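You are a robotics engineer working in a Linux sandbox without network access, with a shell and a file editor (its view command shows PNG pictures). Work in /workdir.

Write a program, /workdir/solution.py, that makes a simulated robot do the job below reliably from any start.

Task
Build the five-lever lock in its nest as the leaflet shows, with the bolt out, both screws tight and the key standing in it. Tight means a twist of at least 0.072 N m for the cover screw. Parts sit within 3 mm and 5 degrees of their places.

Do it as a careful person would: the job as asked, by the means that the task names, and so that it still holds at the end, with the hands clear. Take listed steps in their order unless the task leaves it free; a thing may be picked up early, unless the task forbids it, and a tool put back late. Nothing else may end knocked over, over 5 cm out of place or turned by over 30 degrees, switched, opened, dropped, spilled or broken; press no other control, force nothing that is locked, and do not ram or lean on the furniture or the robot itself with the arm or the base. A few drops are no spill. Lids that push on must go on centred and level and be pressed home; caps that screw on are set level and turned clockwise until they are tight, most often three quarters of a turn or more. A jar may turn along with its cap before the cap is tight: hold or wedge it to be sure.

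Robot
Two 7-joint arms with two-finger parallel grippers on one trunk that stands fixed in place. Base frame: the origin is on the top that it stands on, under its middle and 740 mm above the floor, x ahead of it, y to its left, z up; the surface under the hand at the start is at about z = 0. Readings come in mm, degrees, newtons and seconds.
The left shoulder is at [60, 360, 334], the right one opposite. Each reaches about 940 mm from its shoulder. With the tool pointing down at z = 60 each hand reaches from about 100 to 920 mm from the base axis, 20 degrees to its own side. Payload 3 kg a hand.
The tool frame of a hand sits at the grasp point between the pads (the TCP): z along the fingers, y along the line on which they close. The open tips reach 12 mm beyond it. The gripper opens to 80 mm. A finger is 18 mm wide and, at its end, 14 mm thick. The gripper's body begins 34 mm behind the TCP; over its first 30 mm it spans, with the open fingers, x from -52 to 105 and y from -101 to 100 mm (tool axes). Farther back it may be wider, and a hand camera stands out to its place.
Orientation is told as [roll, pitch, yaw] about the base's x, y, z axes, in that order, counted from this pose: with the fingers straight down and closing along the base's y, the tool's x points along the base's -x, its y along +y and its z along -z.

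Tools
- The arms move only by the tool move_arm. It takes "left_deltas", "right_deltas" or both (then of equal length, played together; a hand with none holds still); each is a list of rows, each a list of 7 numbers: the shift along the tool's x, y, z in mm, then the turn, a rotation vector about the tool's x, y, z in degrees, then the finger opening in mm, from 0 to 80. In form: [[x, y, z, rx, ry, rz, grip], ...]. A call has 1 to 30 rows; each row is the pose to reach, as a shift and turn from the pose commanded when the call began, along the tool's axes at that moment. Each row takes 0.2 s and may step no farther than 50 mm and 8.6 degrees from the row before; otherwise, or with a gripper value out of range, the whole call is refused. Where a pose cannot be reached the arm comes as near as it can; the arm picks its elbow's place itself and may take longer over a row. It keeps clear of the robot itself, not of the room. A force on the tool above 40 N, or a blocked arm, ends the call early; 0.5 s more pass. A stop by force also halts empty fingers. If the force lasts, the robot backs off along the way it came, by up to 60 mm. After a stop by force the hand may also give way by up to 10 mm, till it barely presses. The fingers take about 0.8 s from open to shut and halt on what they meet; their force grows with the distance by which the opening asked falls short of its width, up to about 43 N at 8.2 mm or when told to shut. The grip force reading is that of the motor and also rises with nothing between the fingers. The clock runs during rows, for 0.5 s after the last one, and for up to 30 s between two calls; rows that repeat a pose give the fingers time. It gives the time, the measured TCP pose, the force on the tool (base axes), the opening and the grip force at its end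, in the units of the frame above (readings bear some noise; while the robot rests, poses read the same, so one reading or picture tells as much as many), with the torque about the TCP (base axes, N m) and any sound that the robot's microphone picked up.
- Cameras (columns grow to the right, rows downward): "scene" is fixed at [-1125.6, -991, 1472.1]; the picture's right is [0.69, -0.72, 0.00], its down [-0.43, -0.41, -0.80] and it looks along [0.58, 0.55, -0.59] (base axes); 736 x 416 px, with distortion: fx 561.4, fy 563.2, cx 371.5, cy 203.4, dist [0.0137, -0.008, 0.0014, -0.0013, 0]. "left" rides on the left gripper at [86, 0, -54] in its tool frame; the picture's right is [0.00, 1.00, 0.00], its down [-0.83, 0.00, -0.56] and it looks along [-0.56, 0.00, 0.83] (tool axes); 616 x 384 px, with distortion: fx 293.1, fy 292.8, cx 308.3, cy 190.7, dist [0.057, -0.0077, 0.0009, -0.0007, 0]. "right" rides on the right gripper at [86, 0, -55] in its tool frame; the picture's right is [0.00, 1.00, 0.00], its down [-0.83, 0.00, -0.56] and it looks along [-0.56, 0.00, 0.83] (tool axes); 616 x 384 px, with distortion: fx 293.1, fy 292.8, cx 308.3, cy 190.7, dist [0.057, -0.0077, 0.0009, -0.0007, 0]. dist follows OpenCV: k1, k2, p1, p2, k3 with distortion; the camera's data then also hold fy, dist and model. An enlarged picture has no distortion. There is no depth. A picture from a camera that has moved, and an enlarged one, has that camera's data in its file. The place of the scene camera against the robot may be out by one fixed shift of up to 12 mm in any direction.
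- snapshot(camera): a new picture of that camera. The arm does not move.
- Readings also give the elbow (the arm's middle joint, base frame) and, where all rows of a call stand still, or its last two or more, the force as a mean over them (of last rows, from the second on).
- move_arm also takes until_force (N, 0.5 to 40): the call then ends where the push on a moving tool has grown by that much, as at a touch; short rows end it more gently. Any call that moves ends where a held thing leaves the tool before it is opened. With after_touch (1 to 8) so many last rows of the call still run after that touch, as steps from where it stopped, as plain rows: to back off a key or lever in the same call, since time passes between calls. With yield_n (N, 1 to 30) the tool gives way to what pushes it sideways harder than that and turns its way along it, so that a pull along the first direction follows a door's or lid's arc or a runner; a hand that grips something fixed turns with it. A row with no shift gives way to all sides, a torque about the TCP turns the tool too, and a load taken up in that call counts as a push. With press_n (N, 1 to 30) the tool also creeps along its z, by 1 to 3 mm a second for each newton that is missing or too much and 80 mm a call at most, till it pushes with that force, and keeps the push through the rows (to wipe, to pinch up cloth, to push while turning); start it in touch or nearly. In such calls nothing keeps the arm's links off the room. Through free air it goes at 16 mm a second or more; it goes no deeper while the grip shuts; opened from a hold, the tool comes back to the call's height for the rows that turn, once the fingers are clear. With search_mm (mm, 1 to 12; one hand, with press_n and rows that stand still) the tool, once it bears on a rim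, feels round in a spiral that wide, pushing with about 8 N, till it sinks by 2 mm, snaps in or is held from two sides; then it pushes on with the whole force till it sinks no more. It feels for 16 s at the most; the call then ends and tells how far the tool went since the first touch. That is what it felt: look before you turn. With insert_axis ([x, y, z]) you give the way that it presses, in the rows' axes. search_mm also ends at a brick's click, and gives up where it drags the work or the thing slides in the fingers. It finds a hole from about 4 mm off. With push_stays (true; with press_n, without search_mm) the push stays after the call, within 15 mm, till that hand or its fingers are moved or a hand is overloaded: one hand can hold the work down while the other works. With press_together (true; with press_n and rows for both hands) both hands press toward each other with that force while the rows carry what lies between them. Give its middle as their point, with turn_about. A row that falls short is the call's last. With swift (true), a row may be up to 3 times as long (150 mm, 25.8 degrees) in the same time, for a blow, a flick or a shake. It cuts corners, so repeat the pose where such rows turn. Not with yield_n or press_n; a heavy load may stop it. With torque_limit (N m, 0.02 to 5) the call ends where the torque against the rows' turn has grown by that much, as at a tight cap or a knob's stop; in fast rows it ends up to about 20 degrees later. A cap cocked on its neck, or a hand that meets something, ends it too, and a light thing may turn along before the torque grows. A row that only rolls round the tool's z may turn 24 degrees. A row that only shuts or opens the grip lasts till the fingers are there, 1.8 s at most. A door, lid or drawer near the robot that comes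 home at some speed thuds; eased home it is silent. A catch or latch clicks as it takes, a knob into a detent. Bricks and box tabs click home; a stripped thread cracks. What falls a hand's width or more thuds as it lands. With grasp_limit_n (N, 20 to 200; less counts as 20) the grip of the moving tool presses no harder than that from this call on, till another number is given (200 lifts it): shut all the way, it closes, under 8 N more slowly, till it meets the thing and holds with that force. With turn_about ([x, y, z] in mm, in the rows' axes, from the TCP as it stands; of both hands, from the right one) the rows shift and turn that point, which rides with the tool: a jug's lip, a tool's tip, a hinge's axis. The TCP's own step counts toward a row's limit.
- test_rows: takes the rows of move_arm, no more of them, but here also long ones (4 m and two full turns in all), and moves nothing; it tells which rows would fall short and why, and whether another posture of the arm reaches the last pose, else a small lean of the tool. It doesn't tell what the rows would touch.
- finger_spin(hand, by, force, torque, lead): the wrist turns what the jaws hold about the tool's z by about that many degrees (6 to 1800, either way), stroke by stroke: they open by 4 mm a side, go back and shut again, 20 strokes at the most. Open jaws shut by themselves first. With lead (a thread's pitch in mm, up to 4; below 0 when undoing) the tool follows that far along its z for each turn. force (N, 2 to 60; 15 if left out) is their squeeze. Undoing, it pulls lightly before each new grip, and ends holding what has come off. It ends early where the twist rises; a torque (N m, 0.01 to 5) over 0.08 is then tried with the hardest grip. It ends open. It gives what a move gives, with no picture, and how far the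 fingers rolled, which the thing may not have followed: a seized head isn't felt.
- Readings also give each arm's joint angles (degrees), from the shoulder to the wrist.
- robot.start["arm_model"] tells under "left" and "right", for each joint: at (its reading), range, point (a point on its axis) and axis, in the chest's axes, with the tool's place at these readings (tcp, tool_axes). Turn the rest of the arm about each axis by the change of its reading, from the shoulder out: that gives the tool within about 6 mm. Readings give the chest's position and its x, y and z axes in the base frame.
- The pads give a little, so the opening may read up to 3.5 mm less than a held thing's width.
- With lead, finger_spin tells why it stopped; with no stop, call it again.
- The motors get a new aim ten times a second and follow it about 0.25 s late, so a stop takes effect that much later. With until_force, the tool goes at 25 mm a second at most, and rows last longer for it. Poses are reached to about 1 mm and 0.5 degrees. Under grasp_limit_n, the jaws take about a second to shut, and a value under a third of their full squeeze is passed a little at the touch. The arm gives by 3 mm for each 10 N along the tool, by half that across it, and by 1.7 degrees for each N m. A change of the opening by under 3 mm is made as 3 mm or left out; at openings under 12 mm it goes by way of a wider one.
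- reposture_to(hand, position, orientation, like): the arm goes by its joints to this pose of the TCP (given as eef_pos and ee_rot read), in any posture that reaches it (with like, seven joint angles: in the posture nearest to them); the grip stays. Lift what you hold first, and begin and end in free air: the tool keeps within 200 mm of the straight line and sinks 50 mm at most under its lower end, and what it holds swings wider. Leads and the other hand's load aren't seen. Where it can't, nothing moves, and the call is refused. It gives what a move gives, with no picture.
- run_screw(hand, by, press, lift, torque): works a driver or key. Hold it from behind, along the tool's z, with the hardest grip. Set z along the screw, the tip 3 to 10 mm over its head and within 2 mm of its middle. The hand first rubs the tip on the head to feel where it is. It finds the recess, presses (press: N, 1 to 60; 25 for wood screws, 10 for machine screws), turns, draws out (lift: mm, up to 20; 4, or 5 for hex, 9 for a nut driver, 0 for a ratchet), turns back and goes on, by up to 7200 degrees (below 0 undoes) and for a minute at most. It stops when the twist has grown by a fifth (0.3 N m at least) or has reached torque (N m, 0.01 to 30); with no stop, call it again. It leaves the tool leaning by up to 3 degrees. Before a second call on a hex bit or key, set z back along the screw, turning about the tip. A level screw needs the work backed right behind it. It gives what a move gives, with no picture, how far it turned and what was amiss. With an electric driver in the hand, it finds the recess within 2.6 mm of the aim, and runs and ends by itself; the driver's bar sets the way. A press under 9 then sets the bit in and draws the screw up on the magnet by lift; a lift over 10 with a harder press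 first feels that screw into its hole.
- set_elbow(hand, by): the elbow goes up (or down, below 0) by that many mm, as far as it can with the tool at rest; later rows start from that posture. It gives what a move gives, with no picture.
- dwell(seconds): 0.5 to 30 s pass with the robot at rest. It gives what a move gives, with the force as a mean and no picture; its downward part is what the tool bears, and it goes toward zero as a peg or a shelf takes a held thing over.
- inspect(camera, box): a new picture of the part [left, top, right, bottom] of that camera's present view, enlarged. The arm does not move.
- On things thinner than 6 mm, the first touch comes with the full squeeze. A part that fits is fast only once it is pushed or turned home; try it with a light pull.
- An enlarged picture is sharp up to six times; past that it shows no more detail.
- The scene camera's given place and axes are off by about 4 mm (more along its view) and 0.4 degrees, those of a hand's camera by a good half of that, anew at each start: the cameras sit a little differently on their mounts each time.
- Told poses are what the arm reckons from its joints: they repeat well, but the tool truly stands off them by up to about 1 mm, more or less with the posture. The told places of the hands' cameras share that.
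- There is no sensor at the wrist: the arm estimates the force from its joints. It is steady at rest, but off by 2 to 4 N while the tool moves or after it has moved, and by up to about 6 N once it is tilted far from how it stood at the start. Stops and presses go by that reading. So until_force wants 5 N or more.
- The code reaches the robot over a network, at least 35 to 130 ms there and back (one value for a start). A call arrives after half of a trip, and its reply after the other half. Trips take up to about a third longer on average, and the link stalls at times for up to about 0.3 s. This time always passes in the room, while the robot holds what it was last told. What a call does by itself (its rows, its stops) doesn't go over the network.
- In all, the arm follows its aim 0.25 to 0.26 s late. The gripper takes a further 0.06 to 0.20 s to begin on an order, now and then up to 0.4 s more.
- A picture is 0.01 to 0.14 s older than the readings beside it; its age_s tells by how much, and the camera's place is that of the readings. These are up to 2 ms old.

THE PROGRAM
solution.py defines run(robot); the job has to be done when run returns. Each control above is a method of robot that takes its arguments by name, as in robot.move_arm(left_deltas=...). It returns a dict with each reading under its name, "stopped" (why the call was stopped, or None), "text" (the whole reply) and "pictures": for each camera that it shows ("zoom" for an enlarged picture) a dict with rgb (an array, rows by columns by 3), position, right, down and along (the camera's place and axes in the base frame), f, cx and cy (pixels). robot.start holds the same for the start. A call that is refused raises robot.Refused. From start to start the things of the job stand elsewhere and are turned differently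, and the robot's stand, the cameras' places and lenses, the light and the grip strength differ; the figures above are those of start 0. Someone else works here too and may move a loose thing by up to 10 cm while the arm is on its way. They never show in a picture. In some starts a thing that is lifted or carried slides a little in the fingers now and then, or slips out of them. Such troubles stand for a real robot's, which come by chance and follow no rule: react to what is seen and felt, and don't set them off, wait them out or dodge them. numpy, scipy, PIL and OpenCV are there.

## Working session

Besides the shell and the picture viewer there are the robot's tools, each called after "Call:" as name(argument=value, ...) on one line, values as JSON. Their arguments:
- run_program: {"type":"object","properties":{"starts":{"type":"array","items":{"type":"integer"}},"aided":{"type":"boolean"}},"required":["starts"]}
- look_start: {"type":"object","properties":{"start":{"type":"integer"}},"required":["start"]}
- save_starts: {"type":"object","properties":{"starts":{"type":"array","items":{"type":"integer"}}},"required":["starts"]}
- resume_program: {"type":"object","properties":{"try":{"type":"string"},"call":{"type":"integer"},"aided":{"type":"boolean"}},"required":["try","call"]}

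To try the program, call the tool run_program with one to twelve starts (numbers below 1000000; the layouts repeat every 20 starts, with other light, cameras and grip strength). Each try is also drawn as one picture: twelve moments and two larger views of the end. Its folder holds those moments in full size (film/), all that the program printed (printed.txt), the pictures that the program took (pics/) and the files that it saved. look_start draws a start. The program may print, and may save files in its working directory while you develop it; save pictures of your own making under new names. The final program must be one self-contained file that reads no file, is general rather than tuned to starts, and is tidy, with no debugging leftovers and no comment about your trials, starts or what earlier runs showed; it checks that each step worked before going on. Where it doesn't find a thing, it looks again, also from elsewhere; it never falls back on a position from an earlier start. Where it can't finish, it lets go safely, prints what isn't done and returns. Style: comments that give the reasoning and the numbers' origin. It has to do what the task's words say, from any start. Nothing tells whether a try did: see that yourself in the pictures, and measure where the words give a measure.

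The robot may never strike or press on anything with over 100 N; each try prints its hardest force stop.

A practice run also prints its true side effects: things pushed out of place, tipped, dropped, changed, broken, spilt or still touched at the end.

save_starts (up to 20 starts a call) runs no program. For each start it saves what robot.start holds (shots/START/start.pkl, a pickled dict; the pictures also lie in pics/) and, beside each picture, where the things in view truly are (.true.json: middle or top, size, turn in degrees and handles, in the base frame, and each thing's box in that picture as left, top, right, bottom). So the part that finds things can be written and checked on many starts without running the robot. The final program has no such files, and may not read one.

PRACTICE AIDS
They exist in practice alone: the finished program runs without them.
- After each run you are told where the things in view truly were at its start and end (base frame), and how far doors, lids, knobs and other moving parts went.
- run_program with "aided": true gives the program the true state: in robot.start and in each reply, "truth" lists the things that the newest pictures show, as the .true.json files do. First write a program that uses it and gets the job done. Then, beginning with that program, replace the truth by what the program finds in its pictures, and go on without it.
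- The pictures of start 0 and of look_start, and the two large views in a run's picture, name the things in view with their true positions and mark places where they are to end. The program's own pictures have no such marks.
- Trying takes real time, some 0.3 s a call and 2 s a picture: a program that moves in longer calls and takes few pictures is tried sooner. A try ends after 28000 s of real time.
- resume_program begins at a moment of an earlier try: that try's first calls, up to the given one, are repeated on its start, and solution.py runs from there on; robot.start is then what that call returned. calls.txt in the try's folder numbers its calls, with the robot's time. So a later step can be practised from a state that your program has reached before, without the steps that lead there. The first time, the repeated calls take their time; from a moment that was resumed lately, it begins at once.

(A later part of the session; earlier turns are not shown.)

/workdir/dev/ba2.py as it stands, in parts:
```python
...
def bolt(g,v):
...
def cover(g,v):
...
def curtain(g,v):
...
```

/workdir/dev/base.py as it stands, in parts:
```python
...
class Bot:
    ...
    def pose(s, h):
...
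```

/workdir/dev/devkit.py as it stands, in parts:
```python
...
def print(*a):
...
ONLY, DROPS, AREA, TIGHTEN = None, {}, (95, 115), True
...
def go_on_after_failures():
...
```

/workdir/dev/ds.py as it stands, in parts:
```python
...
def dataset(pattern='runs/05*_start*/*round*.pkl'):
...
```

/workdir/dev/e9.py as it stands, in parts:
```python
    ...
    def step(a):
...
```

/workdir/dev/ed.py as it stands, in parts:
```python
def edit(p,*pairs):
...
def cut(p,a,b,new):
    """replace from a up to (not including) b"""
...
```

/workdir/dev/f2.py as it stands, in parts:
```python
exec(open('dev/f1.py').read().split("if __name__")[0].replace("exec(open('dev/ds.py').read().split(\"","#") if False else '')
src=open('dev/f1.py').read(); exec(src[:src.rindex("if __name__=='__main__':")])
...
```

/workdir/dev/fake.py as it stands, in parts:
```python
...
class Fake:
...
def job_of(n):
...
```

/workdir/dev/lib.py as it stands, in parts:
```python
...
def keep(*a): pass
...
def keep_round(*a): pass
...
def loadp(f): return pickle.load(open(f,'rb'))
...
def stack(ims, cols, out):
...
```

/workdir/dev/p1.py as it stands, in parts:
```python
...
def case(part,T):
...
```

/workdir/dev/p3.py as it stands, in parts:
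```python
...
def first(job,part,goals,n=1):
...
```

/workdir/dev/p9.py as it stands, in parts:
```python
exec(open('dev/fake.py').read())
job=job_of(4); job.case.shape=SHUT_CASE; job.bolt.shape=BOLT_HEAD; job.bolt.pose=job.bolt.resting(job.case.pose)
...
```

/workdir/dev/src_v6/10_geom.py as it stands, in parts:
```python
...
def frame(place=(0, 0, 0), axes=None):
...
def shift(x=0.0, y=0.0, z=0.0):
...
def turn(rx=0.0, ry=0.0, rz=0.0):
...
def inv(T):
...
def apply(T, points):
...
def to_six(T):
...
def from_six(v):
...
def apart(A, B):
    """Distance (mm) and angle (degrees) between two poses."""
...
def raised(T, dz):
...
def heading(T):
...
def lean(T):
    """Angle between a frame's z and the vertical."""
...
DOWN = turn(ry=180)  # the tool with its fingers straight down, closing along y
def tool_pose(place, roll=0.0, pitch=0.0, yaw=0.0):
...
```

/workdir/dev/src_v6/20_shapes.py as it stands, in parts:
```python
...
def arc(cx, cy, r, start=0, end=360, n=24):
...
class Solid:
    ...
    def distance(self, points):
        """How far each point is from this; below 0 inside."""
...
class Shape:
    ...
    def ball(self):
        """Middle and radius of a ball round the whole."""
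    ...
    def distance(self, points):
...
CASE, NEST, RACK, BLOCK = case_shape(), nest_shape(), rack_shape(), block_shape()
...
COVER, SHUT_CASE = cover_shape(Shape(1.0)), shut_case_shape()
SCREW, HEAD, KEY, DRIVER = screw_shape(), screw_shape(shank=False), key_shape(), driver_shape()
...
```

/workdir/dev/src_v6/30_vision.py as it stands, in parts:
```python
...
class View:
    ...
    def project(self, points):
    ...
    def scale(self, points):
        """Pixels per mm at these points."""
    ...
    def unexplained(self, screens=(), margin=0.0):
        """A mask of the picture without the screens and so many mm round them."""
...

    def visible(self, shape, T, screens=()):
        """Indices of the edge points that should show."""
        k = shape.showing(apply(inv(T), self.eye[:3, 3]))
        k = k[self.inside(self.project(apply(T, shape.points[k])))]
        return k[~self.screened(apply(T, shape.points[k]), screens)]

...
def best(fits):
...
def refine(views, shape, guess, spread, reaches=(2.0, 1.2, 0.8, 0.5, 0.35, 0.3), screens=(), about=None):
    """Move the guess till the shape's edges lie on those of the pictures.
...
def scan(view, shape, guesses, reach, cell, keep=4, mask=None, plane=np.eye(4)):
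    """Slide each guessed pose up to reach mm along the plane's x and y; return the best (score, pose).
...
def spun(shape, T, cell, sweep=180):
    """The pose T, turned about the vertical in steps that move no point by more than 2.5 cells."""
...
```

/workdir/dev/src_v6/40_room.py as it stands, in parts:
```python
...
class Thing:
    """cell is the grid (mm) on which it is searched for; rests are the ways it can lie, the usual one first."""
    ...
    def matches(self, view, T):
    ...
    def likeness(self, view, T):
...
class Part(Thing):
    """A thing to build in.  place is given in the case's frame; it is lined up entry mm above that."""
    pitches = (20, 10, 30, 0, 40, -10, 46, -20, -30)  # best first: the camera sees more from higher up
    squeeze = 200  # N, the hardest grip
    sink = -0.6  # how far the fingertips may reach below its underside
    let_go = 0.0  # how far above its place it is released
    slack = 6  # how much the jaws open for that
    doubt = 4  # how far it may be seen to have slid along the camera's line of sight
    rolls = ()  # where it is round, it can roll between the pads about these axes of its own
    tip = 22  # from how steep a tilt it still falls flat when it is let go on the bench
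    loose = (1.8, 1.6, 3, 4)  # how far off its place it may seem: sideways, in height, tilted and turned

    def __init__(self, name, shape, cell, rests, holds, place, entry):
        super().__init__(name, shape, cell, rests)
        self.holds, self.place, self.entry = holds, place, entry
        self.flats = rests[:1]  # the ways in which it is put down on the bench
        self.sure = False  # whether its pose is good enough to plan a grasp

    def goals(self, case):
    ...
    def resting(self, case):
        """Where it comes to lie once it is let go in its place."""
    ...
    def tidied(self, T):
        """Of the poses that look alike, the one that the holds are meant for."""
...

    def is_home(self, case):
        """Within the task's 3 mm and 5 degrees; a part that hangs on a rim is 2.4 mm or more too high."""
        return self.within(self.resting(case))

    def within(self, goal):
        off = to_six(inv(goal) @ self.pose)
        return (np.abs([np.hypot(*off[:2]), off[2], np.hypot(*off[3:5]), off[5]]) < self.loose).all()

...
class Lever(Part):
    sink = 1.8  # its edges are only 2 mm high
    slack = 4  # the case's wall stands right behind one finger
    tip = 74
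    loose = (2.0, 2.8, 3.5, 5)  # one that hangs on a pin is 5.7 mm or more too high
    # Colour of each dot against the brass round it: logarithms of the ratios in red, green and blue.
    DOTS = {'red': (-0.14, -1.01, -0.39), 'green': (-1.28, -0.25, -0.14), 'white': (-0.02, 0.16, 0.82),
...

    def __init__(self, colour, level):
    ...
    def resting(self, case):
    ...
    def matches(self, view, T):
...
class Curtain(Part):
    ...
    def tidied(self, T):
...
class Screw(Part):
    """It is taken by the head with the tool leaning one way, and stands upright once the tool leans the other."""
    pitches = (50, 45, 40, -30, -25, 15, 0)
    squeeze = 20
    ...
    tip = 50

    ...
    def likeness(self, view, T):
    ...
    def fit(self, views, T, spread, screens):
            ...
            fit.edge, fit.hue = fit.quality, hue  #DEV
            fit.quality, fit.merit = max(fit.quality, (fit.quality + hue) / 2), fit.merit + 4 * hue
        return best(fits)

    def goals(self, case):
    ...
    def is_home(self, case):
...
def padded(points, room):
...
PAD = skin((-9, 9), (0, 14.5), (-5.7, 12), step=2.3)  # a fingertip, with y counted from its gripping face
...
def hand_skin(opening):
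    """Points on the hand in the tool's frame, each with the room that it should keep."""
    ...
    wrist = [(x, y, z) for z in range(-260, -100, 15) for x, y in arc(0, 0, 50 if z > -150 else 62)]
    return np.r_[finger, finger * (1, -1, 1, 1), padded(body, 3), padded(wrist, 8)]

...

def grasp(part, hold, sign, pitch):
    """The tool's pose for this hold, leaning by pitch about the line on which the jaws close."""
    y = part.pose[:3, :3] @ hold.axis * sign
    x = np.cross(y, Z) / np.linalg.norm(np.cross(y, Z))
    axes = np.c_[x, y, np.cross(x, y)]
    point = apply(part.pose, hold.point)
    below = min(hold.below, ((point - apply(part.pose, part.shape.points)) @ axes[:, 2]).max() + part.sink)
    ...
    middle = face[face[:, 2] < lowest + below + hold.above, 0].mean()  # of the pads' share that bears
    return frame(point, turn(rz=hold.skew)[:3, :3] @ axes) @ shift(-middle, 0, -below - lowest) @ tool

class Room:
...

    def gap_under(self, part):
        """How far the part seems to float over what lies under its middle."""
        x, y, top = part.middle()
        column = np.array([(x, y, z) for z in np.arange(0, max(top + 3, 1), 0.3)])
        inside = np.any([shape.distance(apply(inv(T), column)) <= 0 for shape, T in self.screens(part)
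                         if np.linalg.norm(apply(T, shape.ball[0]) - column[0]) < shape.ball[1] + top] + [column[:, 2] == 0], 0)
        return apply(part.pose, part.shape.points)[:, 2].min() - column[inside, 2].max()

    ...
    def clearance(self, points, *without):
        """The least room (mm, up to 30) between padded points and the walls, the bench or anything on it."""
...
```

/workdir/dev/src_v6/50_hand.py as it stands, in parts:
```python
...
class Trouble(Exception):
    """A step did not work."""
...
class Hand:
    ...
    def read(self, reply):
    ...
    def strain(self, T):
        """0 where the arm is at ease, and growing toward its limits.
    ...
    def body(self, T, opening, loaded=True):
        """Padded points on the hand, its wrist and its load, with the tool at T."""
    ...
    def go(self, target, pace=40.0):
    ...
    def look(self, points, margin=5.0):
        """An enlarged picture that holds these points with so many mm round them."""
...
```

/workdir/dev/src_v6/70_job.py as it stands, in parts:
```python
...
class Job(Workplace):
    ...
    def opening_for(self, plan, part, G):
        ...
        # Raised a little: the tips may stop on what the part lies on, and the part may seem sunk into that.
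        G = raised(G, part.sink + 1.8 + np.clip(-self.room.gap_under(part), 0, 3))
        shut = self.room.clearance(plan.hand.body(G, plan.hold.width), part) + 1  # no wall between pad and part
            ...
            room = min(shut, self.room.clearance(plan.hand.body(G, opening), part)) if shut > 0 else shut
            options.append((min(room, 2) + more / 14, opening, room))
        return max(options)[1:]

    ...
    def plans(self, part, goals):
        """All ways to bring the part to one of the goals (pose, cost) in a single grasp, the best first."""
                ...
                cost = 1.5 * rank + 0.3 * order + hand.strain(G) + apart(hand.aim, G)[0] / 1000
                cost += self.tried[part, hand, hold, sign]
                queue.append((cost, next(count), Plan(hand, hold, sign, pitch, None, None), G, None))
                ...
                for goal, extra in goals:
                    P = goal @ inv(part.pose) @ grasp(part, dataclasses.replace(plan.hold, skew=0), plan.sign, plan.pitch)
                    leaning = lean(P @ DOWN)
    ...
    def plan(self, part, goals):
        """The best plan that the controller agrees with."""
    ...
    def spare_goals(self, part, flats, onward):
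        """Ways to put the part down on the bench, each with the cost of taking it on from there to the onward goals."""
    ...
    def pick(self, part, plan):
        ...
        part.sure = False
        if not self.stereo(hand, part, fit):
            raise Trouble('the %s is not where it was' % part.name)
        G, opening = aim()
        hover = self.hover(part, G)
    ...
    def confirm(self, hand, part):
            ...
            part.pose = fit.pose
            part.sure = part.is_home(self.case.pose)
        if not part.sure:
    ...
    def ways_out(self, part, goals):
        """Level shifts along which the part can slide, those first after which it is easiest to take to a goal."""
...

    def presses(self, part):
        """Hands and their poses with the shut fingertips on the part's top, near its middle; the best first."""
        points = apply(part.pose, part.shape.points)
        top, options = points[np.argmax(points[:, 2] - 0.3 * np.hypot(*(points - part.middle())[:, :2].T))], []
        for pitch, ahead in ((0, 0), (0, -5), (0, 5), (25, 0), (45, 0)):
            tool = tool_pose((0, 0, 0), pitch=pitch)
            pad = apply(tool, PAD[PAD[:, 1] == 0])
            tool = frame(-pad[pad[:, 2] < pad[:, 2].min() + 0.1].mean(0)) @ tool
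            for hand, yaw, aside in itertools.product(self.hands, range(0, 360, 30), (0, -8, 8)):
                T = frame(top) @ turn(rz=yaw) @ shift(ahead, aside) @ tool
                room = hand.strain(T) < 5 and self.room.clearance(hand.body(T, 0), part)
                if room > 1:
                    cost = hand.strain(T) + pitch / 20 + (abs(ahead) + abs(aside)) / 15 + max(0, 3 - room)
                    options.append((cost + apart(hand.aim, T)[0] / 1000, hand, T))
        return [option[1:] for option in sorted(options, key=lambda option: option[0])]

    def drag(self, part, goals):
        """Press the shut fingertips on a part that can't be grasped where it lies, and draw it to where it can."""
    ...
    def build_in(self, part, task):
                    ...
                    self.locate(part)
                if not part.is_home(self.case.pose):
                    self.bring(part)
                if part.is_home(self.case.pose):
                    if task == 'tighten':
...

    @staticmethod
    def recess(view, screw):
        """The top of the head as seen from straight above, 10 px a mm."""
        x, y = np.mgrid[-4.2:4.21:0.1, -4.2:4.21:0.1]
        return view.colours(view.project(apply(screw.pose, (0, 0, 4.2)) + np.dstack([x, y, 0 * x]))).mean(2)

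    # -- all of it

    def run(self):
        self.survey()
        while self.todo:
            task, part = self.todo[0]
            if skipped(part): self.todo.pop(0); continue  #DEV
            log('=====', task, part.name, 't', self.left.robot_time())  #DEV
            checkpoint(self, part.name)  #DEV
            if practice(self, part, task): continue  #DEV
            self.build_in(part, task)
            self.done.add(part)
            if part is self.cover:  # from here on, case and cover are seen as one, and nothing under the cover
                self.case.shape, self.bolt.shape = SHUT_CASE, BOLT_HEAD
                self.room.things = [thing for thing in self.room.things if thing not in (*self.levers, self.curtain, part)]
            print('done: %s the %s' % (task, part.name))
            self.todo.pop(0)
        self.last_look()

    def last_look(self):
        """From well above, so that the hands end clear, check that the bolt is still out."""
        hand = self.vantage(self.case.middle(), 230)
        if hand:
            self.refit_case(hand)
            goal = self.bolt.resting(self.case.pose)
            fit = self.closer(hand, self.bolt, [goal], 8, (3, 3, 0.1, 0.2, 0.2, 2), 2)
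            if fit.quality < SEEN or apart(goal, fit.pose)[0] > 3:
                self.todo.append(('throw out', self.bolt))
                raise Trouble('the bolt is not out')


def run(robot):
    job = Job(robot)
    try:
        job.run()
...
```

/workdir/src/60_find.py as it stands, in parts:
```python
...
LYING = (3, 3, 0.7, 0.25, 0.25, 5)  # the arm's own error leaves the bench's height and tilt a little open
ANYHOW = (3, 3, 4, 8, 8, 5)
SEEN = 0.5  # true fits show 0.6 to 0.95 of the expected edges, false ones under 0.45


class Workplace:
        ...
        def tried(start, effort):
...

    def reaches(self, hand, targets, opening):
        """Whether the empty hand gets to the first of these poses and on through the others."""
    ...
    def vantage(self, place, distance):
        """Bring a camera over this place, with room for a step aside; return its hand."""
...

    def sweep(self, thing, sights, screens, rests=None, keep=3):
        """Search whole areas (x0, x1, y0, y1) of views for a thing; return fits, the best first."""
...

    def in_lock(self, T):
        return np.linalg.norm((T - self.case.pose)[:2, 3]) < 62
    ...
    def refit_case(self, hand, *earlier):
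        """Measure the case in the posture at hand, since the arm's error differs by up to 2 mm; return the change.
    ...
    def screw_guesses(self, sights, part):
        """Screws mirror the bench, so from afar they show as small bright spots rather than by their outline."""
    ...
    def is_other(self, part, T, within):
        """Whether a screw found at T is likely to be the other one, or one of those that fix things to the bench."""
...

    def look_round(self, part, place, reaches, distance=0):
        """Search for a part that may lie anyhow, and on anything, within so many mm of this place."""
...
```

```bash
cd /workdir; python3 - <<'E'
exec(open('dev/ed.py').read())
edit('30_vision.py',
("""    def visible(self, shape, T, screens=()):
""","""    def between_edges(self, screens):
        \"\"\"A mask of the picture without the edges that the screens show, so that what lies on them is left.\"\"\"
        mask = self.unexplained()
        for shape, T in screens:
            k = self.visible(shape, T, [screen for screen in screens if screen[1] is not T])
            ends = [self.project(apply(T, shape.points[k] + a * shape.step * shape.along[k])) for a in (-0.5, 0.5)]
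            px = self.scale(T[:3, 3])
            cv2.polylines(mask, np.stack(ends, 1).astype(np.int32), False, 0, math.ceil(2 * px))
            for P in shape.fixings:
                cv2.circle(mask, self.project(apply(T, P)).astype(int).tolist(), round(6 * px), 0, -1)
        return mask

    def visible(self, shape, T, screens=()):
"""))
edit('40_room.py',
("""    def is_home(self, case):
        \"\"\"Within the task's 3 mm and 5 degrees; a part that hangs on a rim is 2.4 mm or more too high.\"\"\"
        return self.within(self.resting(case))

    def within(self, goal):
        off = to_six(inv(goal) @ self.pose)
""","""    def is_home(self, case, T):
        \"\"\"Within the task's 3 mm and 5 degrees; a part that hangs on a rim is 2.4 mm or more too high.\"\"\"
        off = to_six(inv(self.resting(case)) @ T)
"""),
("""    def is_home(self, case):
        x, y, z = (inv(case @ self.hole) @ self.pose)[:3, 3]
        return np.hypot(x, y) < 1.8 and -1.5 < z < 8 and lean(self.pose) < 10
""","""    def is_home(self, case, T):
        x, y, z = (inv(case @ self.hole) @ T)[:3, 3]
        return np.hypot(x, y) < 1.8 and -1.5 < z < 8 and lean(T) < 10
"""),
("""    def is_home(self, case):
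        \"\"\"The bit doesn't show once it is in, but it goes in only the right way round.\"\"\"
        return any(self.within(self.resting(case) @ turn(rz=a)) for a in (0, 180))
""","""    def is_home(self, case, T):
        \"\"\"The bit doesn't show once it is in, but it goes in only the right way round.\"\"\"
        return super().is_home(case, T) or super().is_home(case, T @ turn(rz=180))
"""),
("fit.merit + 4 * hue","(fit.merit + 4 * hue) / 3"),
("""    tip = 22  # from""","""    wobble = 0.25  # the sine of a tilt that level jaws still square up
    tip = 22  # from"""),
("""    slack = 4  # the case's wall""","""    wobble = 0
    slack = 4  # the case's wall"""),
("""def grasp(part, hold, sign, pitch):
    \"\"\"The tool's pose for this hold, leaning by pitch about the line on which the jaws close.\"\"\"
    y = part.pose[:3, :3] @ hold.axis * sign
    x = np.cross(y, Z) / np.linalg.norm(np.cross(y, Z))
    axes = np.c_[x, y, np.cross(x, y)]
""","""def grasp(part, hold, sign, pitch, shut=False):
    \"\"\"The tool's pose for this hold, leaning by pitch about the line on which the jaws close.

    Once they are shut, the part has turned square to them.
    \"\"\"
    y = part.pose[:3, :3] @ hold.axis * sign
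    x = np.cross(y, Z) / np.linalg.norm(np.cross(y, Z))
    y = y if shut or abs(y[2]) > part.wobble else np.cross(Z, x)
    axes = np.c_[x, y, np.cross(x, y)]
"""),
("frame(point, turn(rz=hold.skew)[:3, :3] @ axes)","frame(point, turn(rz=0 if shut else hold.skew)[:3, :3] @ axes)"),
("""    def gap_under(self, part):
        \"\"\"How far the part seems to float over what lies under its middle.\"\"\"
        x, y, top = part.middle()
""","""    def gap_under(self, part, pose):
        \"\"\"How far the part would float at this pose over what lies under its middle.\"\"\"
        x, y, top = apply(pose, part.shape.ball[0])
"""),
("return apply(part.pose, part.shape.points)[:, 2].min() - column","return apply(pose, part.shape.points)[:, 2].min() - column"),
("pitches = (50, 45, 40, -30, -25, 15, 0)","pitches = (50, 45, 40, -30, -25, 15, 0, 28, -15)"),
)
cut('60_find.py',"    def sweep(self, thing, sights","    def in_lock(self",'''    @staticmethod
    def peaks(thing, sight, rests, mask, keep):
        """The best (score, pose) of a thing in the area (x0, x1, y0, y1) of a view, at any heading."""
        shape, cell, (view, (x0, x1, y0, y1)), peaks = thing.shape, thing.cell, sight, []
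        nx, ny = (math.ceil(side / min(220 * cell, 320)) for side in (x1 - x0, y1 - y0))
        dx, dy = (x1 - x0) / nx, (y1 - y0) / ny
        for i, j, rest in itertools.product(range(nx), range(ny), rests):
            T = shift(*(np.array([x0 + (i + 0.5) * dx, y0 + (j + 0.5) * dy]) - apply(rest, shape.ball[0])[:2])) @ rest
            peaks += scan(view, shape, spun(shape, T, cell), max(dx, dy) / 2 + 5, cell, keep, mask)
        return sorted(peaks, key=lambda peak: -peak[0])

    def sweep(self, thing, sights, screens, rests=None, keep=3):
        """Search whole areas of views for a thing that lies as usual; return fits, the best first."""
        shape, cell, fits = thing.shape, thing.cell, []
        peaks = [(*peak, sight[0]) for sight in sights
                 for peak in self.peaks(thing, sight, rests or thing.rests[:1], sight[0].unexplained(screens), keep)]
        for score, T, view in sorted(peaks, key=lambda peak: -peak[0])[:keep]:
            fine = max(cell / 2.5, 0.8)
            T = scan(view, shape, spun(shape, T, fine, math.degrees(2.5 * cell / shape.ball[1])), 3 * cell, fine, 1)[0][1]
            fit = refine([view], shape, T, (cell, cell, 0.1, 0.1, 0.1, 2), np.multiply((2, 1.2, 0.8, 0.5), max(fine, 1)), screens)
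            fit.merit = score + fit.quality
            if thing.matches(view, fit.pose):
                fits.append(fit)
        return sorted(fits, key=lambda fit: -fit.merit)

    @staticmethod
    def near(view, thing, guesses, reach, spread, sweep, screens, keep=6):
        """Fit the thing within reach mm of the guessed poses, turned by up to sweep degrees."""
        shape, cell = thing.shape, max(thing.cell / 2.5, 1 / view.scale(guesses[0][:3, 3]))
        starts = guesses[:1]
        for group in filter(None, (guesses[:2], guesses[2:])):  # the likeliest two must not be crowded out
            peaks = scan(view, shape, [U for T in group for U in spun(shape, T, cell, sweep)], reach, cell, keep)
            starts += [T for score, T in peaks if score > 0.7 * peaks[0][0]]
        fits = [thing.fit([view], T, spread, screens) for T in starts]
        return best(fit for fit in fits if thing.matches(view, fit.pose))

    def closer(self, hand, thing, guesses, reach, spread=LYING, sweep=8, screens=None):
        """Take an enlarged picture and fit the thing near the guessed poses."""
        view = hand.look(np.concatenate([apply(T, thing.shape.points[::5]) for T in guesses]), reach)
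        screens = self.room.screens(thing) if screens is None else screens
        fit = self.near(view, thing, guesses, reach, spread, sweep, screens)
        keep(view, thing.name, fit, screens)  #DEV
        return fit

    def stereo(self, hand, part, first, doubt=12):
        """Add a view from the hand's new place to the first fit, whose height may be off by doubt mm.

        Returns None if the part isn't there.
        """
        shape, middle = part.shape, part.shape.ball[0]
        ray = apply(first.pose, middle) - first.views[0].eye[:3, 3]
        guesses = [shift(*(ray * dz / ray[2])) @ first.pose for dz in sorted(np.arange(-doubt, doubt + 0.1, 0.75), key=abs)]
        view = hand.look(np.concatenate([apply(T, shape.points) for T in guesses[-2:]]), 6)
        views, screens = first.views + [view], self.room.screens(part)
        T = part.tidied(max(guesses, key=lambda T: part.likeness(view, T)))
        about = frame(apply(T, middle))
        fit = part.fit(views, T, ANYHOW, screens)
        # Small tilts are measured poorly, and a part lies flat more likely than not.
        up = max((rest[2, :3] for rest in part.rests), key=lambda up: up @ T[2, :3])
        flat = about @ frame(axes=Rotation.align_vectors([Z], [T[:3, :3] @ up])[0].as_matrix()) @ inv(about) @ T
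        flat = part.fit(views, flat, (2, 2, 2, 0.25, 0.25, 4), screens)
        fit = flat if flat.quality > fit.quality - 0.04 else fit
        keep(view, part.name + ' stereo', fit, screens, 'flat' if fit is flat else 'TILTED (flat %.2f)' % flat.quality)  #DEV
        if fit.quality < SEEN or self.is_other(part, fit.pose, 6):
            return None
        # Two views tell the height to 0.9 mm, what it lies on to 0.6 mm; and nothing is sunk into what it lies on.
        gap, ray = self.room.gap_under(part, fit.pose), apply(fit.pose, middle) - view.eye[:3, 3]
        error = min(0, apply(fit.pose, shape.points)[:, 2].min() + 0.8)
        if fit is flat and -8 < gap < 2.5:
            error = min(0.65 * gap, gap + 0.9)
        fit.pose = part.tidied(shift(*(-error * ray / ray[2])) @ fit.pose)
        return fit

''')
cut('60_find.py',"    def look_round(self, part","ENDOFFILE",'') if False else None
s=open('src/60_find.py').read()
s=s[:s.index("    def look_round(self, part")]+'''    # -- finding a part that is lost

    def variants(self, view, part, T):
        """Poses that look much like T in this view: tilted, and down on the bench or up on the lock."""
        middle = apply(T, part.shape.ball[0])
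        ray = middle - view.eye[:3, 3]
        if part in self.screws:
            poses = [frame(middle) @ turn(ry=a) @ frame(-SCREW.ball[0]) for a in (77, 0, 20, 38, 56, 100, 180)]
        else:
            tilts = [(0, 0)] + [tilt for a, n in ((14, 6), (30, 8), (46, 12)) for tilt in arc(0, 0, a, n=n)]
            poses = [frame(middle) @ turn(*tilt) @ frame(-middle) @ T for tilt in tilts]
        return [shift(*(ray * (z - apply(U, part.shape.points)[:, 2].min()) / ray[2])) @ U for U in poses for z in (4, 26)]

    def ranked(self, part, fits):
        """The fits that are worth a second look, the best first and one for each place.

        A false fit borrows most of its edges from other things, so those count for less.
        """
        fits = [fit for fit in fits if fit and fit.quality > 0.35 and not self.is_other(part, fit.pose, 5)]
        for fit in fits:
            view = fit.views[0]
            u, v = view.project(apply(fit.pose, part.shape.points[view.visible(part.shape, fit.pose)])).round().astype(int).T
            own = view.between_edges(self.room.screens(part))[v, u].sum() / max(len(u), 1)
            fit.credit = fit.merit * (1 if part.is_home(self.case.pose, fit.pose) else min(1, 0.3 + own))
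        kept = []
        for fit in sorted(fits, key=lambda fit: -fit.credit):
            if all(np.linalg.norm(apply(fit.pose - other.pose, part.shape.ball[0])[:2]) > 5 for other in kept):
                kept.append(fit)
        return kept

    def candidates(self, part, sight, screens):
        """Fits of a part that may lie anyhow, and on anything, in one area of a view."""
        view, (x0, x1, y0, y1) = sight
        small, middle = part in self.screws, part.shape.ball[0]
        guesses = self.screw_guesses([sight], part)[:2] if small else []
        rests = [raised(rest, z) for rest in part.rests for z in (3, 26)]
        for _, T in self.peaks(part, sight, rests, view.between_edges(self.room.screens(part)), 8):
            crowd = sum(np.linalg.norm(apply(T - U, middle)[:2]) < 0.4 * part.shape.ball[1] + 3 for U in guesses)
            if crowd < 2 - small and len(guesses) < 6 + 6 * small:
                guesses.append(T)
        guesses.insert(2, part.resting(self.case.pose))
        if part.pose is not None:  # it may have dropped straight down
            guesses.insert(2, raised(part.pose, 4 - apply(part.pose, part.shape.points)[:, 2].min()))
        fits = []
        for T in guesses:
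            x, y, _ = apply(T, middle)
            if x0 - 30 < x < x1 + 30 and y0 - 30 < y < y1 + 30 and not self.is_other(part, T, 6):
                poses = self.variants(view, part, T)
                poses = [T, poses[0], poses[-1]] if small else poses
                fits += self.ranked(part, [self.near(view, part, poses, 7, ANYHOW, 180 if small else 12, screens, 3)])
                if fits and fits[-1].credit > CERTAIN + 0.1:
                    break
        return self.ranked(part, fits)

    def look_round(self, part, place, reaches):
        """Search for a part within so many mm of this place; return the best fit from two views, or None."""
        hand = self.vantage(place, 2.3 * max(reaches))
        if hand is None:
            return None
        # Till two views tell the part's height, there is no knowing what else could hide it.
        tall = [(thing.shape, thing.pose) for thing in self.tall if thing.pose is not None]
        fits = []
        for reach in reaches:
            view = hand.look([place], reach + part.shape.ball[1] / 2)
            sight = view, np.repeat(place[:2], 2) + (-reach, reach, -reach, reach)
            keep_round(sight, part, self.room.screens(part))  #DEV
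            for fit in self.candidates(part, sight, tall)[:3]:
                poses = [fit.pose, *self.variants(view, part, fit.pose)]
                fits = self.ranked(part, [*fits, self.closer(hand, part, poses, 7, ANYHOW, 180 if part in self.screws else 6, tall)])
                if fits and fits[0].credit > CERTAIN:
                    break
            if fits and fits[0].credit > CERTAIN:
                break
        if fits:
            hand.go(hand.aim @ shift(y=70))
        fits = self.ranked(part, [self.stereo(hand, part, fit, 30) for fit in fits[:3] if fit.credit > 0.7 * fits[0].credit])
        log('  look_round', *['%.2f' % fit.credit for fit in fits])  #DEV
        if fits and self.in_lock(fits[0].pose):
            self.refit_case(hand)
        return fits[0] if fits else None

    def locate(self, part):
        """Find a part again: near where it was (it may have been moved by 100 mm), else anywhere.

        A doubtful fit is taken only if nothing better shows elsewhere.
        """
        start = self.case.middle() if part.pose is None else part.middle()
        places = [np.array([x, self.case.pose[1, 3] + y, 10.0]) for x in (170, 400) for y in (-400, -150, 100, 350)]
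        rounds = [(place, (140,)) for place in sorted(places, key=lambda place: np.linalg.norm(place - start))]
        if part.pose is not None:
            rounds.insert(0, (np.r_[start[:2], 10], (45, 125)))
        fits = []
        for i, (place, reaches) in enumerate(rounds):
            fits = sorted(filter(None, [*fits, self.look_round(part, place, reaches)]), key=lambda fit: -fit.credit)
            if fits and fits[0].credit > CERTAIN - 0.15 - 0.08 * i:
                break
        part.pose, part.sure = fits[0].pose if fits else None, bool(fits)
        if not fits:
            raise Trouble('the %s was not found' % part.name)
'''
s=s.replace("false ones under 0.45\n","false ones under 0.45\nCERTAIN = 1.4  # a merit (0 to 2) that false fits hardly reach even in a wide search\n")
open('src/60_find.py','w').write(s)
edit('70_job.py',
("self.room.gap_under(part), 0, 3))","self.room.gap_under(part, part.pose), 0, 3))"),
("grasp(part, dataclasses.replace(plan.hold, skew=0), plan.sign, plan.pitch)","grasp(part, plan.hold, plan.sign, plan.pitch, shut=True)"),
("""        if not self.stereo(hand, part, fit):
            raise Trouble('the %s is not where it was' % part.name)
""","""        fit = self.stereo(hand, part, fit)
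        if fit is None:
            raise Trouble('the %s is not where it was' % part.name)
        part.pose, part.sure = fit.pose, True
"""),
("part.sure = part.is_home(self.case.pose)","part.sure = part.is_home(self.case.pose, fit.pose)"),
("if not part.is_home(self.case.pose):","if not part.is_home(self.case.pose, part.pose):"),
("                if part.is_home(self.case.pose):","                if part.is_home(self.case.pose, part.pose):"),
("""            options.append((min(room, 2) + more / 14, opening, room))
""","""            if room > 0 and part.shape.distance(apply(inv(part.pose) @ G, hand_skin(round(opening))[:, :3])).min() < 0.2:
                room = -1  # another piece of the part itself is in the way
            options.append((min(room, 2) + more / 14, opening, room))
"""))
E
grep -n "is_home\|gap_under" src/*.py | cut -c1-150
cat > dev/f3.py <<'E'
exec(open('dev/ds.py').read().split("if __name__")[0])
exec(open('dev/fake.py').read().split('\n',1)[1])
def log(*a): pass
job=Job(Fake(0)); byname={p.name:p for p in job.parts}
def err(view,part,T,c):
    m=apply(T,part.shape.ball[0]); return np.linalg.norm(view.project(m)-view.project(c))/view.scale(c)
for f,name,c,a,v in dataset():
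    if a[1]-a[0]<50 or not any(w in f for w in sys.argv[1:]): continue
    part=byname[name]; t=time.time(); line=f[9:-4].replace('round_','').replace('start','')+' %d'%(a[1]-a[0])
    for p in job.parts: p.pose=None
    job.room.things=[Thing('x',s,pose=T) for s,T in v.scr]; job.case.pose=next(T for s,T in v.scr if s in (CASE,SHUT_CASE))
    if abs(np.linalg.det(job.case.pose[:3,:3])-1)>0.01: continue
    part.pose=loadp('runs/'+f)['last']
    if 'screw' in name:
        other=job.screws[part is job.screws[0]]; other.pose=next((T for s,T in v.scr if s is SCREW),None)
    fits=job.candidates(part,(v,a),[])
    ok=fits and err(v,part,fits[0].pose,c)<7
    print('  ' if ok else 'XX',line,' '.join('%.2f/%.2f/l%d'%(x.quality,x.credit,lean(x.pose))+'*'*bool(err(v,part,x.pose,c)<7) for x in fits[:3]),'t%.0f'%(time.time()-t),flush=True)
E
export OPENBLAS_NUM_THREADS=1; pkill -f dev/f2.py; (python3 dev/f3.py screw bolt > /tmp/a.txt 2>&1 &) ; timeout 560 python3 dev/f3.py cover lever curtain key > /tmp/b.txt 2>&1; cat /tmp/a.txt /tmp/b.txt | grep -v -E "^   .* [01]\.[0-9]*/(1\.[6-9]|2\.)[0-9]*/l[0-9]*\* .*t"
```

```text
src/40_room.py:70:    def is_home(self, case, T):
src/40_room.py:178:    def is_home(self, case, T):
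src/40_room.py:194:    def is_home(self, case, T):
src/40_room.py:196:        return super().is_home(case, T) or super().is_home(case, T @ turn(rz=180))
src/40_room.py:275:    def gap_under(self, part, pose):
src/60_find.py:215:        gap, ray = self.room.gap_under(part, fit.pose), apply(fit.pose, middle) - view.eye[:3, 3]
src/60_find.py:351:            fit.credit = fit.merit * (1 if part.is_home(self.case.pose, fit.pose) else min(1, 0.3 + own))
src/70_job.py:23:        G = raised(G, part.sink + 1.8 + np.clip(-self.room.gap_under(part, part.pose), 0, 3))
src/70_job.py:308:            part.sure = part.is_home(self.case.pose, fit.pose)
src/70_job.py:425:                if not part.is_home(self.case.pose, part.pose):
src/70_job.py:427:                if part.is_home(self.case.pose, part.pose):
   137/303_screw_1 90 0.67/1.48/l78* 0.85/1.36/l173 0.57/1.23/l175 t11
   137/316_screw_1 90 0.66/1.52/l78* t1
XX 137/325_screw_1 90 0.91/1.71/l176 t1
XX 137/328_screw_1 280 0.64/1.36/l78 0.57/1.30/l77 0.52/1.27/l178 t18
   137/377_screw_2 90 0.65/1.47/l79* t5
   137/453_screw_2 249 0.57/1.37/l76* 0.44/0.35/l78 t8
XX 138/010_bolt 90 0.41/0.83/l2 0.41/0.82/l94 0.43/0.80/l0 t9
   138/196_screw_1 250 0.60/1.41/l78* 0.60/0.88/l178 0.46/0.86/l77 t18
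   138/324_screw_1 90 0.71/1.55/l78* t1
   138/332_screw_1 90 0.69/1.51/l78* t2
   138/345_screw_1 90 0.69/1.52/l77* t2
   138/360_screw_2 90 0.71/1.56/l77* t2
   138/368_screw_2 90 0.75/1.52/l83* 0.42/0.54/l176 t3
   138/369_screw_2 250 0.70/1.47/l77* 0.46/0.98/l76 0.55/0.96/l179 t16
   138/410_screw_2 90 0.72/1.47/l83* 0.41/0.58/l179 0.40/0.58/l177 t9
   138/411_screw_2 250 0.67/1.38/l76* 0.48/1.03/l173* 0.49/1.02/l178 t15
   137/130_black_lever 90 0.61/1.22/l51* 0.36/0.72/l132 t6
XX 137/135_black_lever 250 0.53/1.07/l130 0.50/1.00/l133 0.42/0.85/l133 t5
XX 137/142_black_lever 280 0.58/1.16/l146 0.57/1.14/l50* 0.52/1.04/l131 t6
   137/191_curtain 90 0.73/1.45/l1* 0.41/0.83/l29 0.40/0.79/l0 t4
XX 137/199_curtain 90 0.62/1.24/l89 0.59/1.18/l89 0.57/1.14/l84 t5
   137/217_cover 90 0.70/1.39/l18* 0.44/0.47/l2 t7
   137/222_cover 250 0.76/1.52/l18* t2
   137/230_cover 90 0.54/1.07/l31* 0.36/0.72/l17 0.46/0.52/l15 t8
   137/235_cover 250 0.60/1.20/l30* 0.42/0.83/l17 0.50/0.70/l11 t9
XX 137/480_key 280 0.65/1.30/l14 0.59/1.18/l15 0.37/0.73/l97 t14
   137/539_key 90 0.73/1.45/l87* 0.41/0.83/l92 0.39/0.79/l87 t10
   137/551_key 90 0.78/1.57/l90* t2
   138/180_cover 90 0.76/1.52/l18* t2
   138/185_cover 89 0.77/1.54/l7* t1
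   138/213_cover 90 0.70/0.93/l25* 0.36/0.56/l1* 0.38/0.55/l29 t8
XX 138/226_cover 90 0.48/0.80/l15 0.70/0.79/l13* 0.39/0.61/l0 t9
```

```bash
cd /workdir; python3 - <<'E'
exec(open('dev/ed.py').read())
edit('60_find.py',("""            fit.credit = fit.merit * (1 if part.is_home(self.case.pose, fit.pose) else min(1, 0.3 + own))
""","""            near_home = np.linalg.norm(apply(fit.pose - part.resting(self.case.pose), part.shape.ball[0])[:2]) < 8
            fit.credit = fit.merit * (1 if near_home else min(1, 0.3 + own))
"""),("so those count for less.\n","so those count for less; but not\n        at the part's own place, where it lines up with them.\n"))
cut('70_job.py',"    def presses(self, part):","    def drag(self",'''    def presses(self, part):
        """Hands and their poses with the shut fingertips on the part's top, near its middle; the best first."""
        points = apply(part.pose, part.shape.points)
        top, options = points[np.argmax(points[:, 2] - 0.3 * np.hypot(*(points - part.middle())[:, :2].T))], []
        for pitch, ahead in ((0, 0), (0, -5), (0, 5), (25, 0), (38, 0), (45, 0), (52, 0)):
            tool = tool_pose((0, 0, 0), pitch=pitch)
            pad = apply(tool, PAD[PAD[:, 1] == 0])
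            tool = frame(-pad[pad[:, 2] < pad[:, 2].min() + 0.1].mean(0)) @ tool
            for hand, yaw, aside in itertools.product(self.hands, range(0, 360, 10 if pitch else 30), (0, -9, 9)):
                T = frame(top) @ turn(rz=yaw) @ shift(ahead, aside) @ tool
                cost = hand.strain(T) + pitch / 20 + (abs(ahead) + abs(aside)) / 15 + apart(hand.aim, T)[0] / 1000
                options.append((cost + 2 * self.crowding(hand, T), hand, T))
        clear = ((hand, T) for cost, hand, T in sorted(options, key=lambda option: option[0])
                 if cost < 10 and self.room.clearance(hand.body(T, 0), part) > 1)
        return list(itertools.islice(clear, 30))

''')
edit('60_find.py',("    def reaches(self, hand","""    def crowding(self, hand, T):
        \"\"\"0 away from the other arm.  The controller keeps a wrist about 250 mm from that arm's shoulder.\"\"\"
        other = self.right if hand is self.left else self.left
        return max(0, 260 - np.linalg.norm(apply(T, (0, 0, -207)) - other.shoulder)) / 10

    def reaches(self, hand"""))
edit('70_job.py',("cost += self.tried[part, hand, hold, sign]","cost += self.crowding(hand, G) + self.tried[part, hand, hold, sign]"))
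E
grep -h "left hand would fall short.*other arm" runs/04[5-9]*/log.txt runs/05*/log.txt | wc -l
cat > dev/p8.py <<'E'
exec(open('dev/fake.py').read())
def tell(part):
    t=time.time(); goals=job.spare_goals(part,part.flats,part.goals(job.case.pose))
    for gs in (part.goals(job.case.pose),goals):
        print('  ',[(plan.hand.side,plan.hold.skew,plan.hold.width,plan.pitch,round(heading(G@DOWN)),round(plan.cost)) for plan,G,P in itertools.islice((w for i,w in enumerate(job.plans(part,gs)) if i%8==0),3)],'%.0f s'%(time.time()-t))
    w=job.ways_out(part,goals); print('  ',[x[1][:2].round().tolist() for x in w[:5]],'%.0f s'%(time.time()-t))
    p=job.presses(part); print('  ',len(p),[(h.side,round(heading(T@DOWN)),round(lean(T@DOWN))) for h,T in p[:5]],'%.0f s'%(time.time()-t))
    c=[(step[:2].round().tolist(),h.side,round(heading(T@DOWN))) for a,step in w for h,T in p if all(job.room.clearance(h.body(shift(*(s*step))@T,0),part)>1 for s in (1,.7,.4))][:3] if len(p)<20 else ''
    print('  ',c)
for n,six in ((17,[182.4,-365,4.5,-101.2,18.8,127.2]),(13,[241.07,-355.34,4.22,-49.39,65.34,62.04]),(16,[222.01,-282.04,4.33,36.65,70.69,-46.08]),(18,[234.35,-408.85,4.47,46.76,66.54,-58.8])):
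    job=job_of(n); s=job.screws[0]; s.pose=s.tidied(from_six(six)); print(n)
    job.cover.pose=None; job.bolt.pose=None; job.curtain.pose=None; job.case.shape=SHUT_CASE; tell(s)
E
export OPENBLAS_NUM_THREADS=1; python3 dev/p8.py
```

```text
183
17
   [] 9 s
   [('left', 22, 9.2, -15, -179, 20), ('left', 22, 9.2, -15, -179, 26)] 10 s
   [[47.0, 27.0], [27.0, 47.0], [31.0, 18.0], [18.0, 31.0], [0.0, 54.0]] 25 s
   0 [] 26 s
   []
13
   [] 10 s
   [('left', 0, 9.2, 15, 74, 15), ('right', 0, 16.9, 50, -16, 18), ('right', 0, 16.9, 50, -16, 19)] 11 s
   [[47.0, -27.0], [54.0, 0.0], [27.0, -47.0], [-0.0, -54.0], [31.0, -18.0]] 30 s
   30 [('right', -30, 45), ('right', -40, 45), ('right', -50, 45), ('right', -20, 52), ('right', -30, 52)] 31 s
   
16
   [] 6 s
   [] 6 s
   [[-27.0, 47.0], [0.0, 54.0], [-18.0, 31.0], [0.0, 36.0], [-47.0, 27.0]] 28 s
   30 [('left', 110, 38), ('left', 110, 45), ('left', 110, 52), ('right', 90, 52), ('left', 100, 38)] 28 s
   
18
   [('right', 0, 9.2, 50, -70, 2), ('right', 0, 9.2, 50, -70, 4), ('right', 0, 9.2, 45, -70, 5)] 12 s
   [('right', 0, 9.2, 50, -70, 4), ('right', 0, 9.2, 45, -70, 5), ('right', 0, 9.2, 45, -70, 7)] 12 s
   [[-27.0, -47.0], [-0.0, -54.0], [27.0, -47.0], [-47.0, -27.0], [47.0, -27.0]] 24 s
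   30 [('right', -30, 45), ('right', -40, 45), ('right', -50, 45), ('right', -60, 45), ('right', -30, 38)] 25 s
   
```

```bash
cd /workdir; cat > dev/p10.py <<'E'
exec(open('dev/fake.py').read())
job=job_of(17); s=job.screws[0]
s.pose=s.tidied(from_six([182.4,-365,4.5,-101.2,18.8,127.2]))
job.cover.pose=None; job.bolt.pose=None; job.case.shape=SHUT_CASE
def worst(hand,G,o):
    P=hand.body(G,o); return min((Room([t]).clearance(P) if t.pose is not None and t is not s else 99,t.name) for t in job.room.things)
points = apply(s.pose, s.shape.points)
top = points[np.argmax(points[:, 2] - 0.3 * np.hypot(*(points - s.middle())[:, :2].T))]
print(top, to_six(job.key.pose))
hand=job.right; res=[]
for roll,yaw,pitch,aside in itertools.product((0,-8,8),range(20,91,5),range(34,60,4),(0,-9,9)):
        tool = tool_pose((0, 0, 0), pitch=pitch, roll=roll)
        pad = apply(tool, PAD[PAD[:,1]==0]); tool = frame(-pad[pad[:, 2] < pad[:, 2].min() + 0.1].mean(0)) @ tool
        T = frame(top) @ turn(rz=yaw) @ shift(0,aside)@tool
        st=hand.strain(T)
        if st<9: res.append((job.room.clearance(hand.body(T,0),s),roll,yaw,pitch,aside,st,T))
res.sort(key=lambda r:-r[0])
for r in res[:14]: print('%.1f'%r[0],r[1:5],'%.1f'%r[5],worst(hand,r[6],0)[1])
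E
export OPENBLAS_NUM_THREADS=1; python3 dev/p10.py; grep -h "key q" runs/051_start137/log.txt | head -2 | cut -c1-100
```

```text
[ 183.14 -365.28    9.04] [ 266. -423.    3.    0.    0.  -90.]
1.7 (-8, 40, 50, 9) 2.0 key block
1.7 (-8, 45, 50, 9) 2.3 key block
1.0 (-8, 45, 50, 0) 2.2 key block
0.5 (-8, 50, 50, 9) 2.7 arm
0.2 (0, 50, 46, 9) 3.3 key block
0.0 (-8, 50, 50, 0) 2.5 arm
0.0 (-8, 45, 46, 0) 3.3 key
-0.4 (-8, 50, 50, -9) 2.4 arm
-0.8 (-8, 35, 50, 9) 1.7 key
-0.8 (0, 50, 46, 0) 3.1 key
-1.2 (-8, 50, 54, 9) 1.5 key block
-1.5 (-8, 40, 46, 9) 3.1 arm
-1.7 (0, 55, 46, 0) 3.4 arm
-1.8 (-8, 35, 54, 9) 0.6 key block
  10.1    002_key q 0.29 [ 266.64 -376.29    3.     -1.19   -0.63   88.21] score 0.06
  10.1    003_key q 0.86 [ 266.82 -424.74    2.83    1.15   -1.68  -89.72] score 0.32
```

```bash
cd /workdir; python3 - <<'E'
exec(open('dev/ed.py').read())
edit('70_job.py',("""        for pitch, ahead in ((0, 0), (0, -5), (0, 5), (25, 0), (38, 0), (45, 0), (52, 0)):
            tool = tool_pose((0, 0, 0), pitch=pitch)
""","""        for pitch, roll, ahead in ((0, 0, 0), (0, 0, -5), (0, 0, 5), (25, 0, 0), (38, 0, 0), (46, 0, 0), (50, -8, 0), (50, 8, 0)):
            tool = tool_pose((0, 0, 0), roll, pitch)
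"""))
edit('40_room.py',("padded(body, 3)","padded(body, 2)"))
E
cat > dev/d3.py <<'E'
TRIES=7; TIGHTEN=False; AREA=(95,115)
_survey=Workplace.survey
def _s(self):
    global ONLY, DROPS
    _survey(self)
    if self.case.pose[1,3]<-40: ONLY=['cover','screw']
    else: ONLY=['curtain','cover','key']; DROPS={'curtain':1,'key':2}
Workplace.survey=_s
go_on_after_failures()
E
dev/mk.sh dev/d3.py
```

```text
(no output)
```

Call:
run_program(starts=[37,27])

```text
start 37: the program ran to its end; ended at 810 s after 326 calls; force stops 0; side effects: none; picture: runs/054_start37/film.png
truly, at the start (base frame, mm): deadbolt middle [98.0, -94.0, 9.0], turned 158.0 degrees; red-dot lever middle [310.0, 148.0, 13.0], turned 2.0 degrees; green-dot lever middle [310.0, 317.0, 13.0], turned -3.0 degrees; white-dot lever middle [310.0, 91.0, 13.0], turned 1.0 degrees; blue-dot lever middle [310.0, 263.0, 13.0], turned -1.0 degrees; black-dot lever middle [310.0, 204.0, 13.0], turned 3.0 degrees; keyhole curtain middle [404.0, -71.0, 9.0], turned -91.0 degrees; lock cover middle [339.0, -337.0, 7.0], turned -78.0 degrees; lever key middle [266.0, -423.0, 41.0], turned -90.0 degrees; leaflet middle [594.0, 120.0, 133.0], turned -98.0 degrees; stock carton middle [650.0, -490.0, 45.0], turned -95.0 degrees; yellow screwdriver middle [461.0, -238.0, 15.0], turned -97.0 degrees
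truly, at the end (base frame, mm): deadbolt middle [98.0, -94.0, 9.0], turned 158.0 degrees; red-dot lever middle [310.0, 148.0, 13.0], turned 2.0 degrees; green-dot lever middle [310.0, 317.0, 13.0], turned -3.0 degrees; white-dot lever middle [310.0, 91.0, 13.0], turned 1.0 degrees; blue-dot lever middle [310.0, 263.0, 13.0], turned -1.0 degrees; black-dot lever middle [310.0, 204.0, 13.0], turned 3.0 degrees; keyhole curtain middle [404.0, -71.0, 9.0], turned -91.0 degrees; lock cover middle [303.0, -52.0, 37.0], turned -90.0 degrees; lock case middle [303.0, -52.0, 20.0], turned -90.0 degrees; yellow screwdriver middle [461.0, -238.0, 15.0], turned -97.0 degrees; leaflet middle [594.0, 120.0, 133.0], turned -98.0 degrees; brass padlock middle [303.0, -768.0, 9.0], turned -82.0 degrees; key packet middle [413.0, -775.0, 9.0], turned -96.0 degrees; white box inner wall middle [353.0, -916.0, 2.0], turned to -0.0 degrees (shut 90.0, open 0.0); white box wall top middle [353.0, -945.0, 2.0], turned to -0.0 degrees (shut 90.0, open 0.0)
truly, parts that move: white box inner wall turns from 90 (shut) to 0 (open) degrees: -0 at the start, -0 to -0 on the way, -0 at the end; white box wall top turns from 90 (shut) to 0 (open) degrees: -0 at the start, -0 to -0 on the way, -0 at the end
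there is no room for the left elbow
no hand can grasp the screw 2
no hand can grasp the screw 2
no hand can grasp the screw 2
no hand can grasp the screw 2
no hand can grasp the screw 2
no hand can grasp the screw 2
GAVE UP could not put in the screw 2
the bolt is not out
not done: throw out the bolt

start 27: the program ran to its end; ended at 304 s after 208 calls; force stops 0; side effects: none; picture: runs/054_start27/film.png
truly, at the start (base frame, mm): deadbolt middle [225.0, -330.0, 9.0], turned -83.0 degrees; red-dot lever middle [310.0, 348.0, 13.0], turned 2.0 degrees; green-dot lever middle [310.0, 517.0, 13.0], turned -3.0 degrees; white-dot lever middle [310.0, 291.0, 13.0], turned 1.0 degrees; blue-dot lever middle [310.0, 463.0, 13.0], turned -1.0 degrees; black-dot lever middle [310.0, 404.0, 13.0], turned 3.0 degrees; keyhole curtain middle [430.0, 46.0, 9.0], turned -55.0 degrees; lock cover middle [167.0, -102.0, 7.0], turned -93.0 degrees; lever key middle [266.0, -223.0, 41.0], turned -90.0 degrees; cover screw middle [291.0, -11.0, 4.0], turned -58.0 degrees; cover screw middle [406.0, -89.0, 4.0], turned 145.0 degrees; leaflet middle [604.0, 352.0, 133.0], turned -83.0 degrees; yellow screwdriver middle [514.0, 9.0, 15.0], turned -71.0 degrees; stock carton middle [650.0, -290.0, 45.0], turned -95.0 degrees; lock case middle [303.0, 148.0, 20.0], turned -90.0 degrees
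truly, at the end (base frame, mm): deadbolt middle [225.0, -330.0, 9.0], turned -83.0 degrees; red-dot lever middle [310.0, 348.0, 13.0], turned 2.0 degrees; green-dot lever middle [310.0, 517.0, 13.0], turned -3.0 degrees; white-dot lever middle [310.0, 291.0, 13.0], turned 1.0 degrees; blue-dot lever middle [310.0, 463.0, 13.0], turned -1.0 degrees; black-dot lever middle [310.0, 404.0, 13.0], turned 3.0 degrees; lock cover middle [302.0, 148.0, 37.0], turned -90.0 degrees; lever key middle [284.0, 147.0, 49.0], turned -90.0 degrees; cover screw middle [291.0, -11.0, 4.0], turned -58.0 degrees; cover screw middle [406.0, -89.0, 4.0], turned 145.0 degrees; lock case middle [303.0, 148.0, 20.0], turned -90.0 degrees; yellow screwdriver middle [514.0, 9.0, 15.0], turned -71.0 degrees; leaflet middle [604.0, 352.0, 133.0], turned -83.0 degrees; white box middle [353.0, -873.0, 2.0], turned -180.0 degrees; white box front wall middle [353.0, -775.0, 2.0], turned to -0.0 degrees (shut 90.0, open 0.0); white box wall top middle [353.0, -745.0, 2.0], turned to -0.0 degrees (shut 90.0, open 0.0)
truly, parts that move: white box front wall turns from 90 (shut) to 0 (open) degrees: -0 at the start, -0 to -0 on the way, -0 at the end; white box wall top turns from 90 (shut) to 0 (open) degrees: -0 at the start, -0 to -0 on the way, -0 at the end
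practice drop of the curtain
practice drop of the key
practice drop of the key
the bolt is not out
not done: throw out the bolt
```

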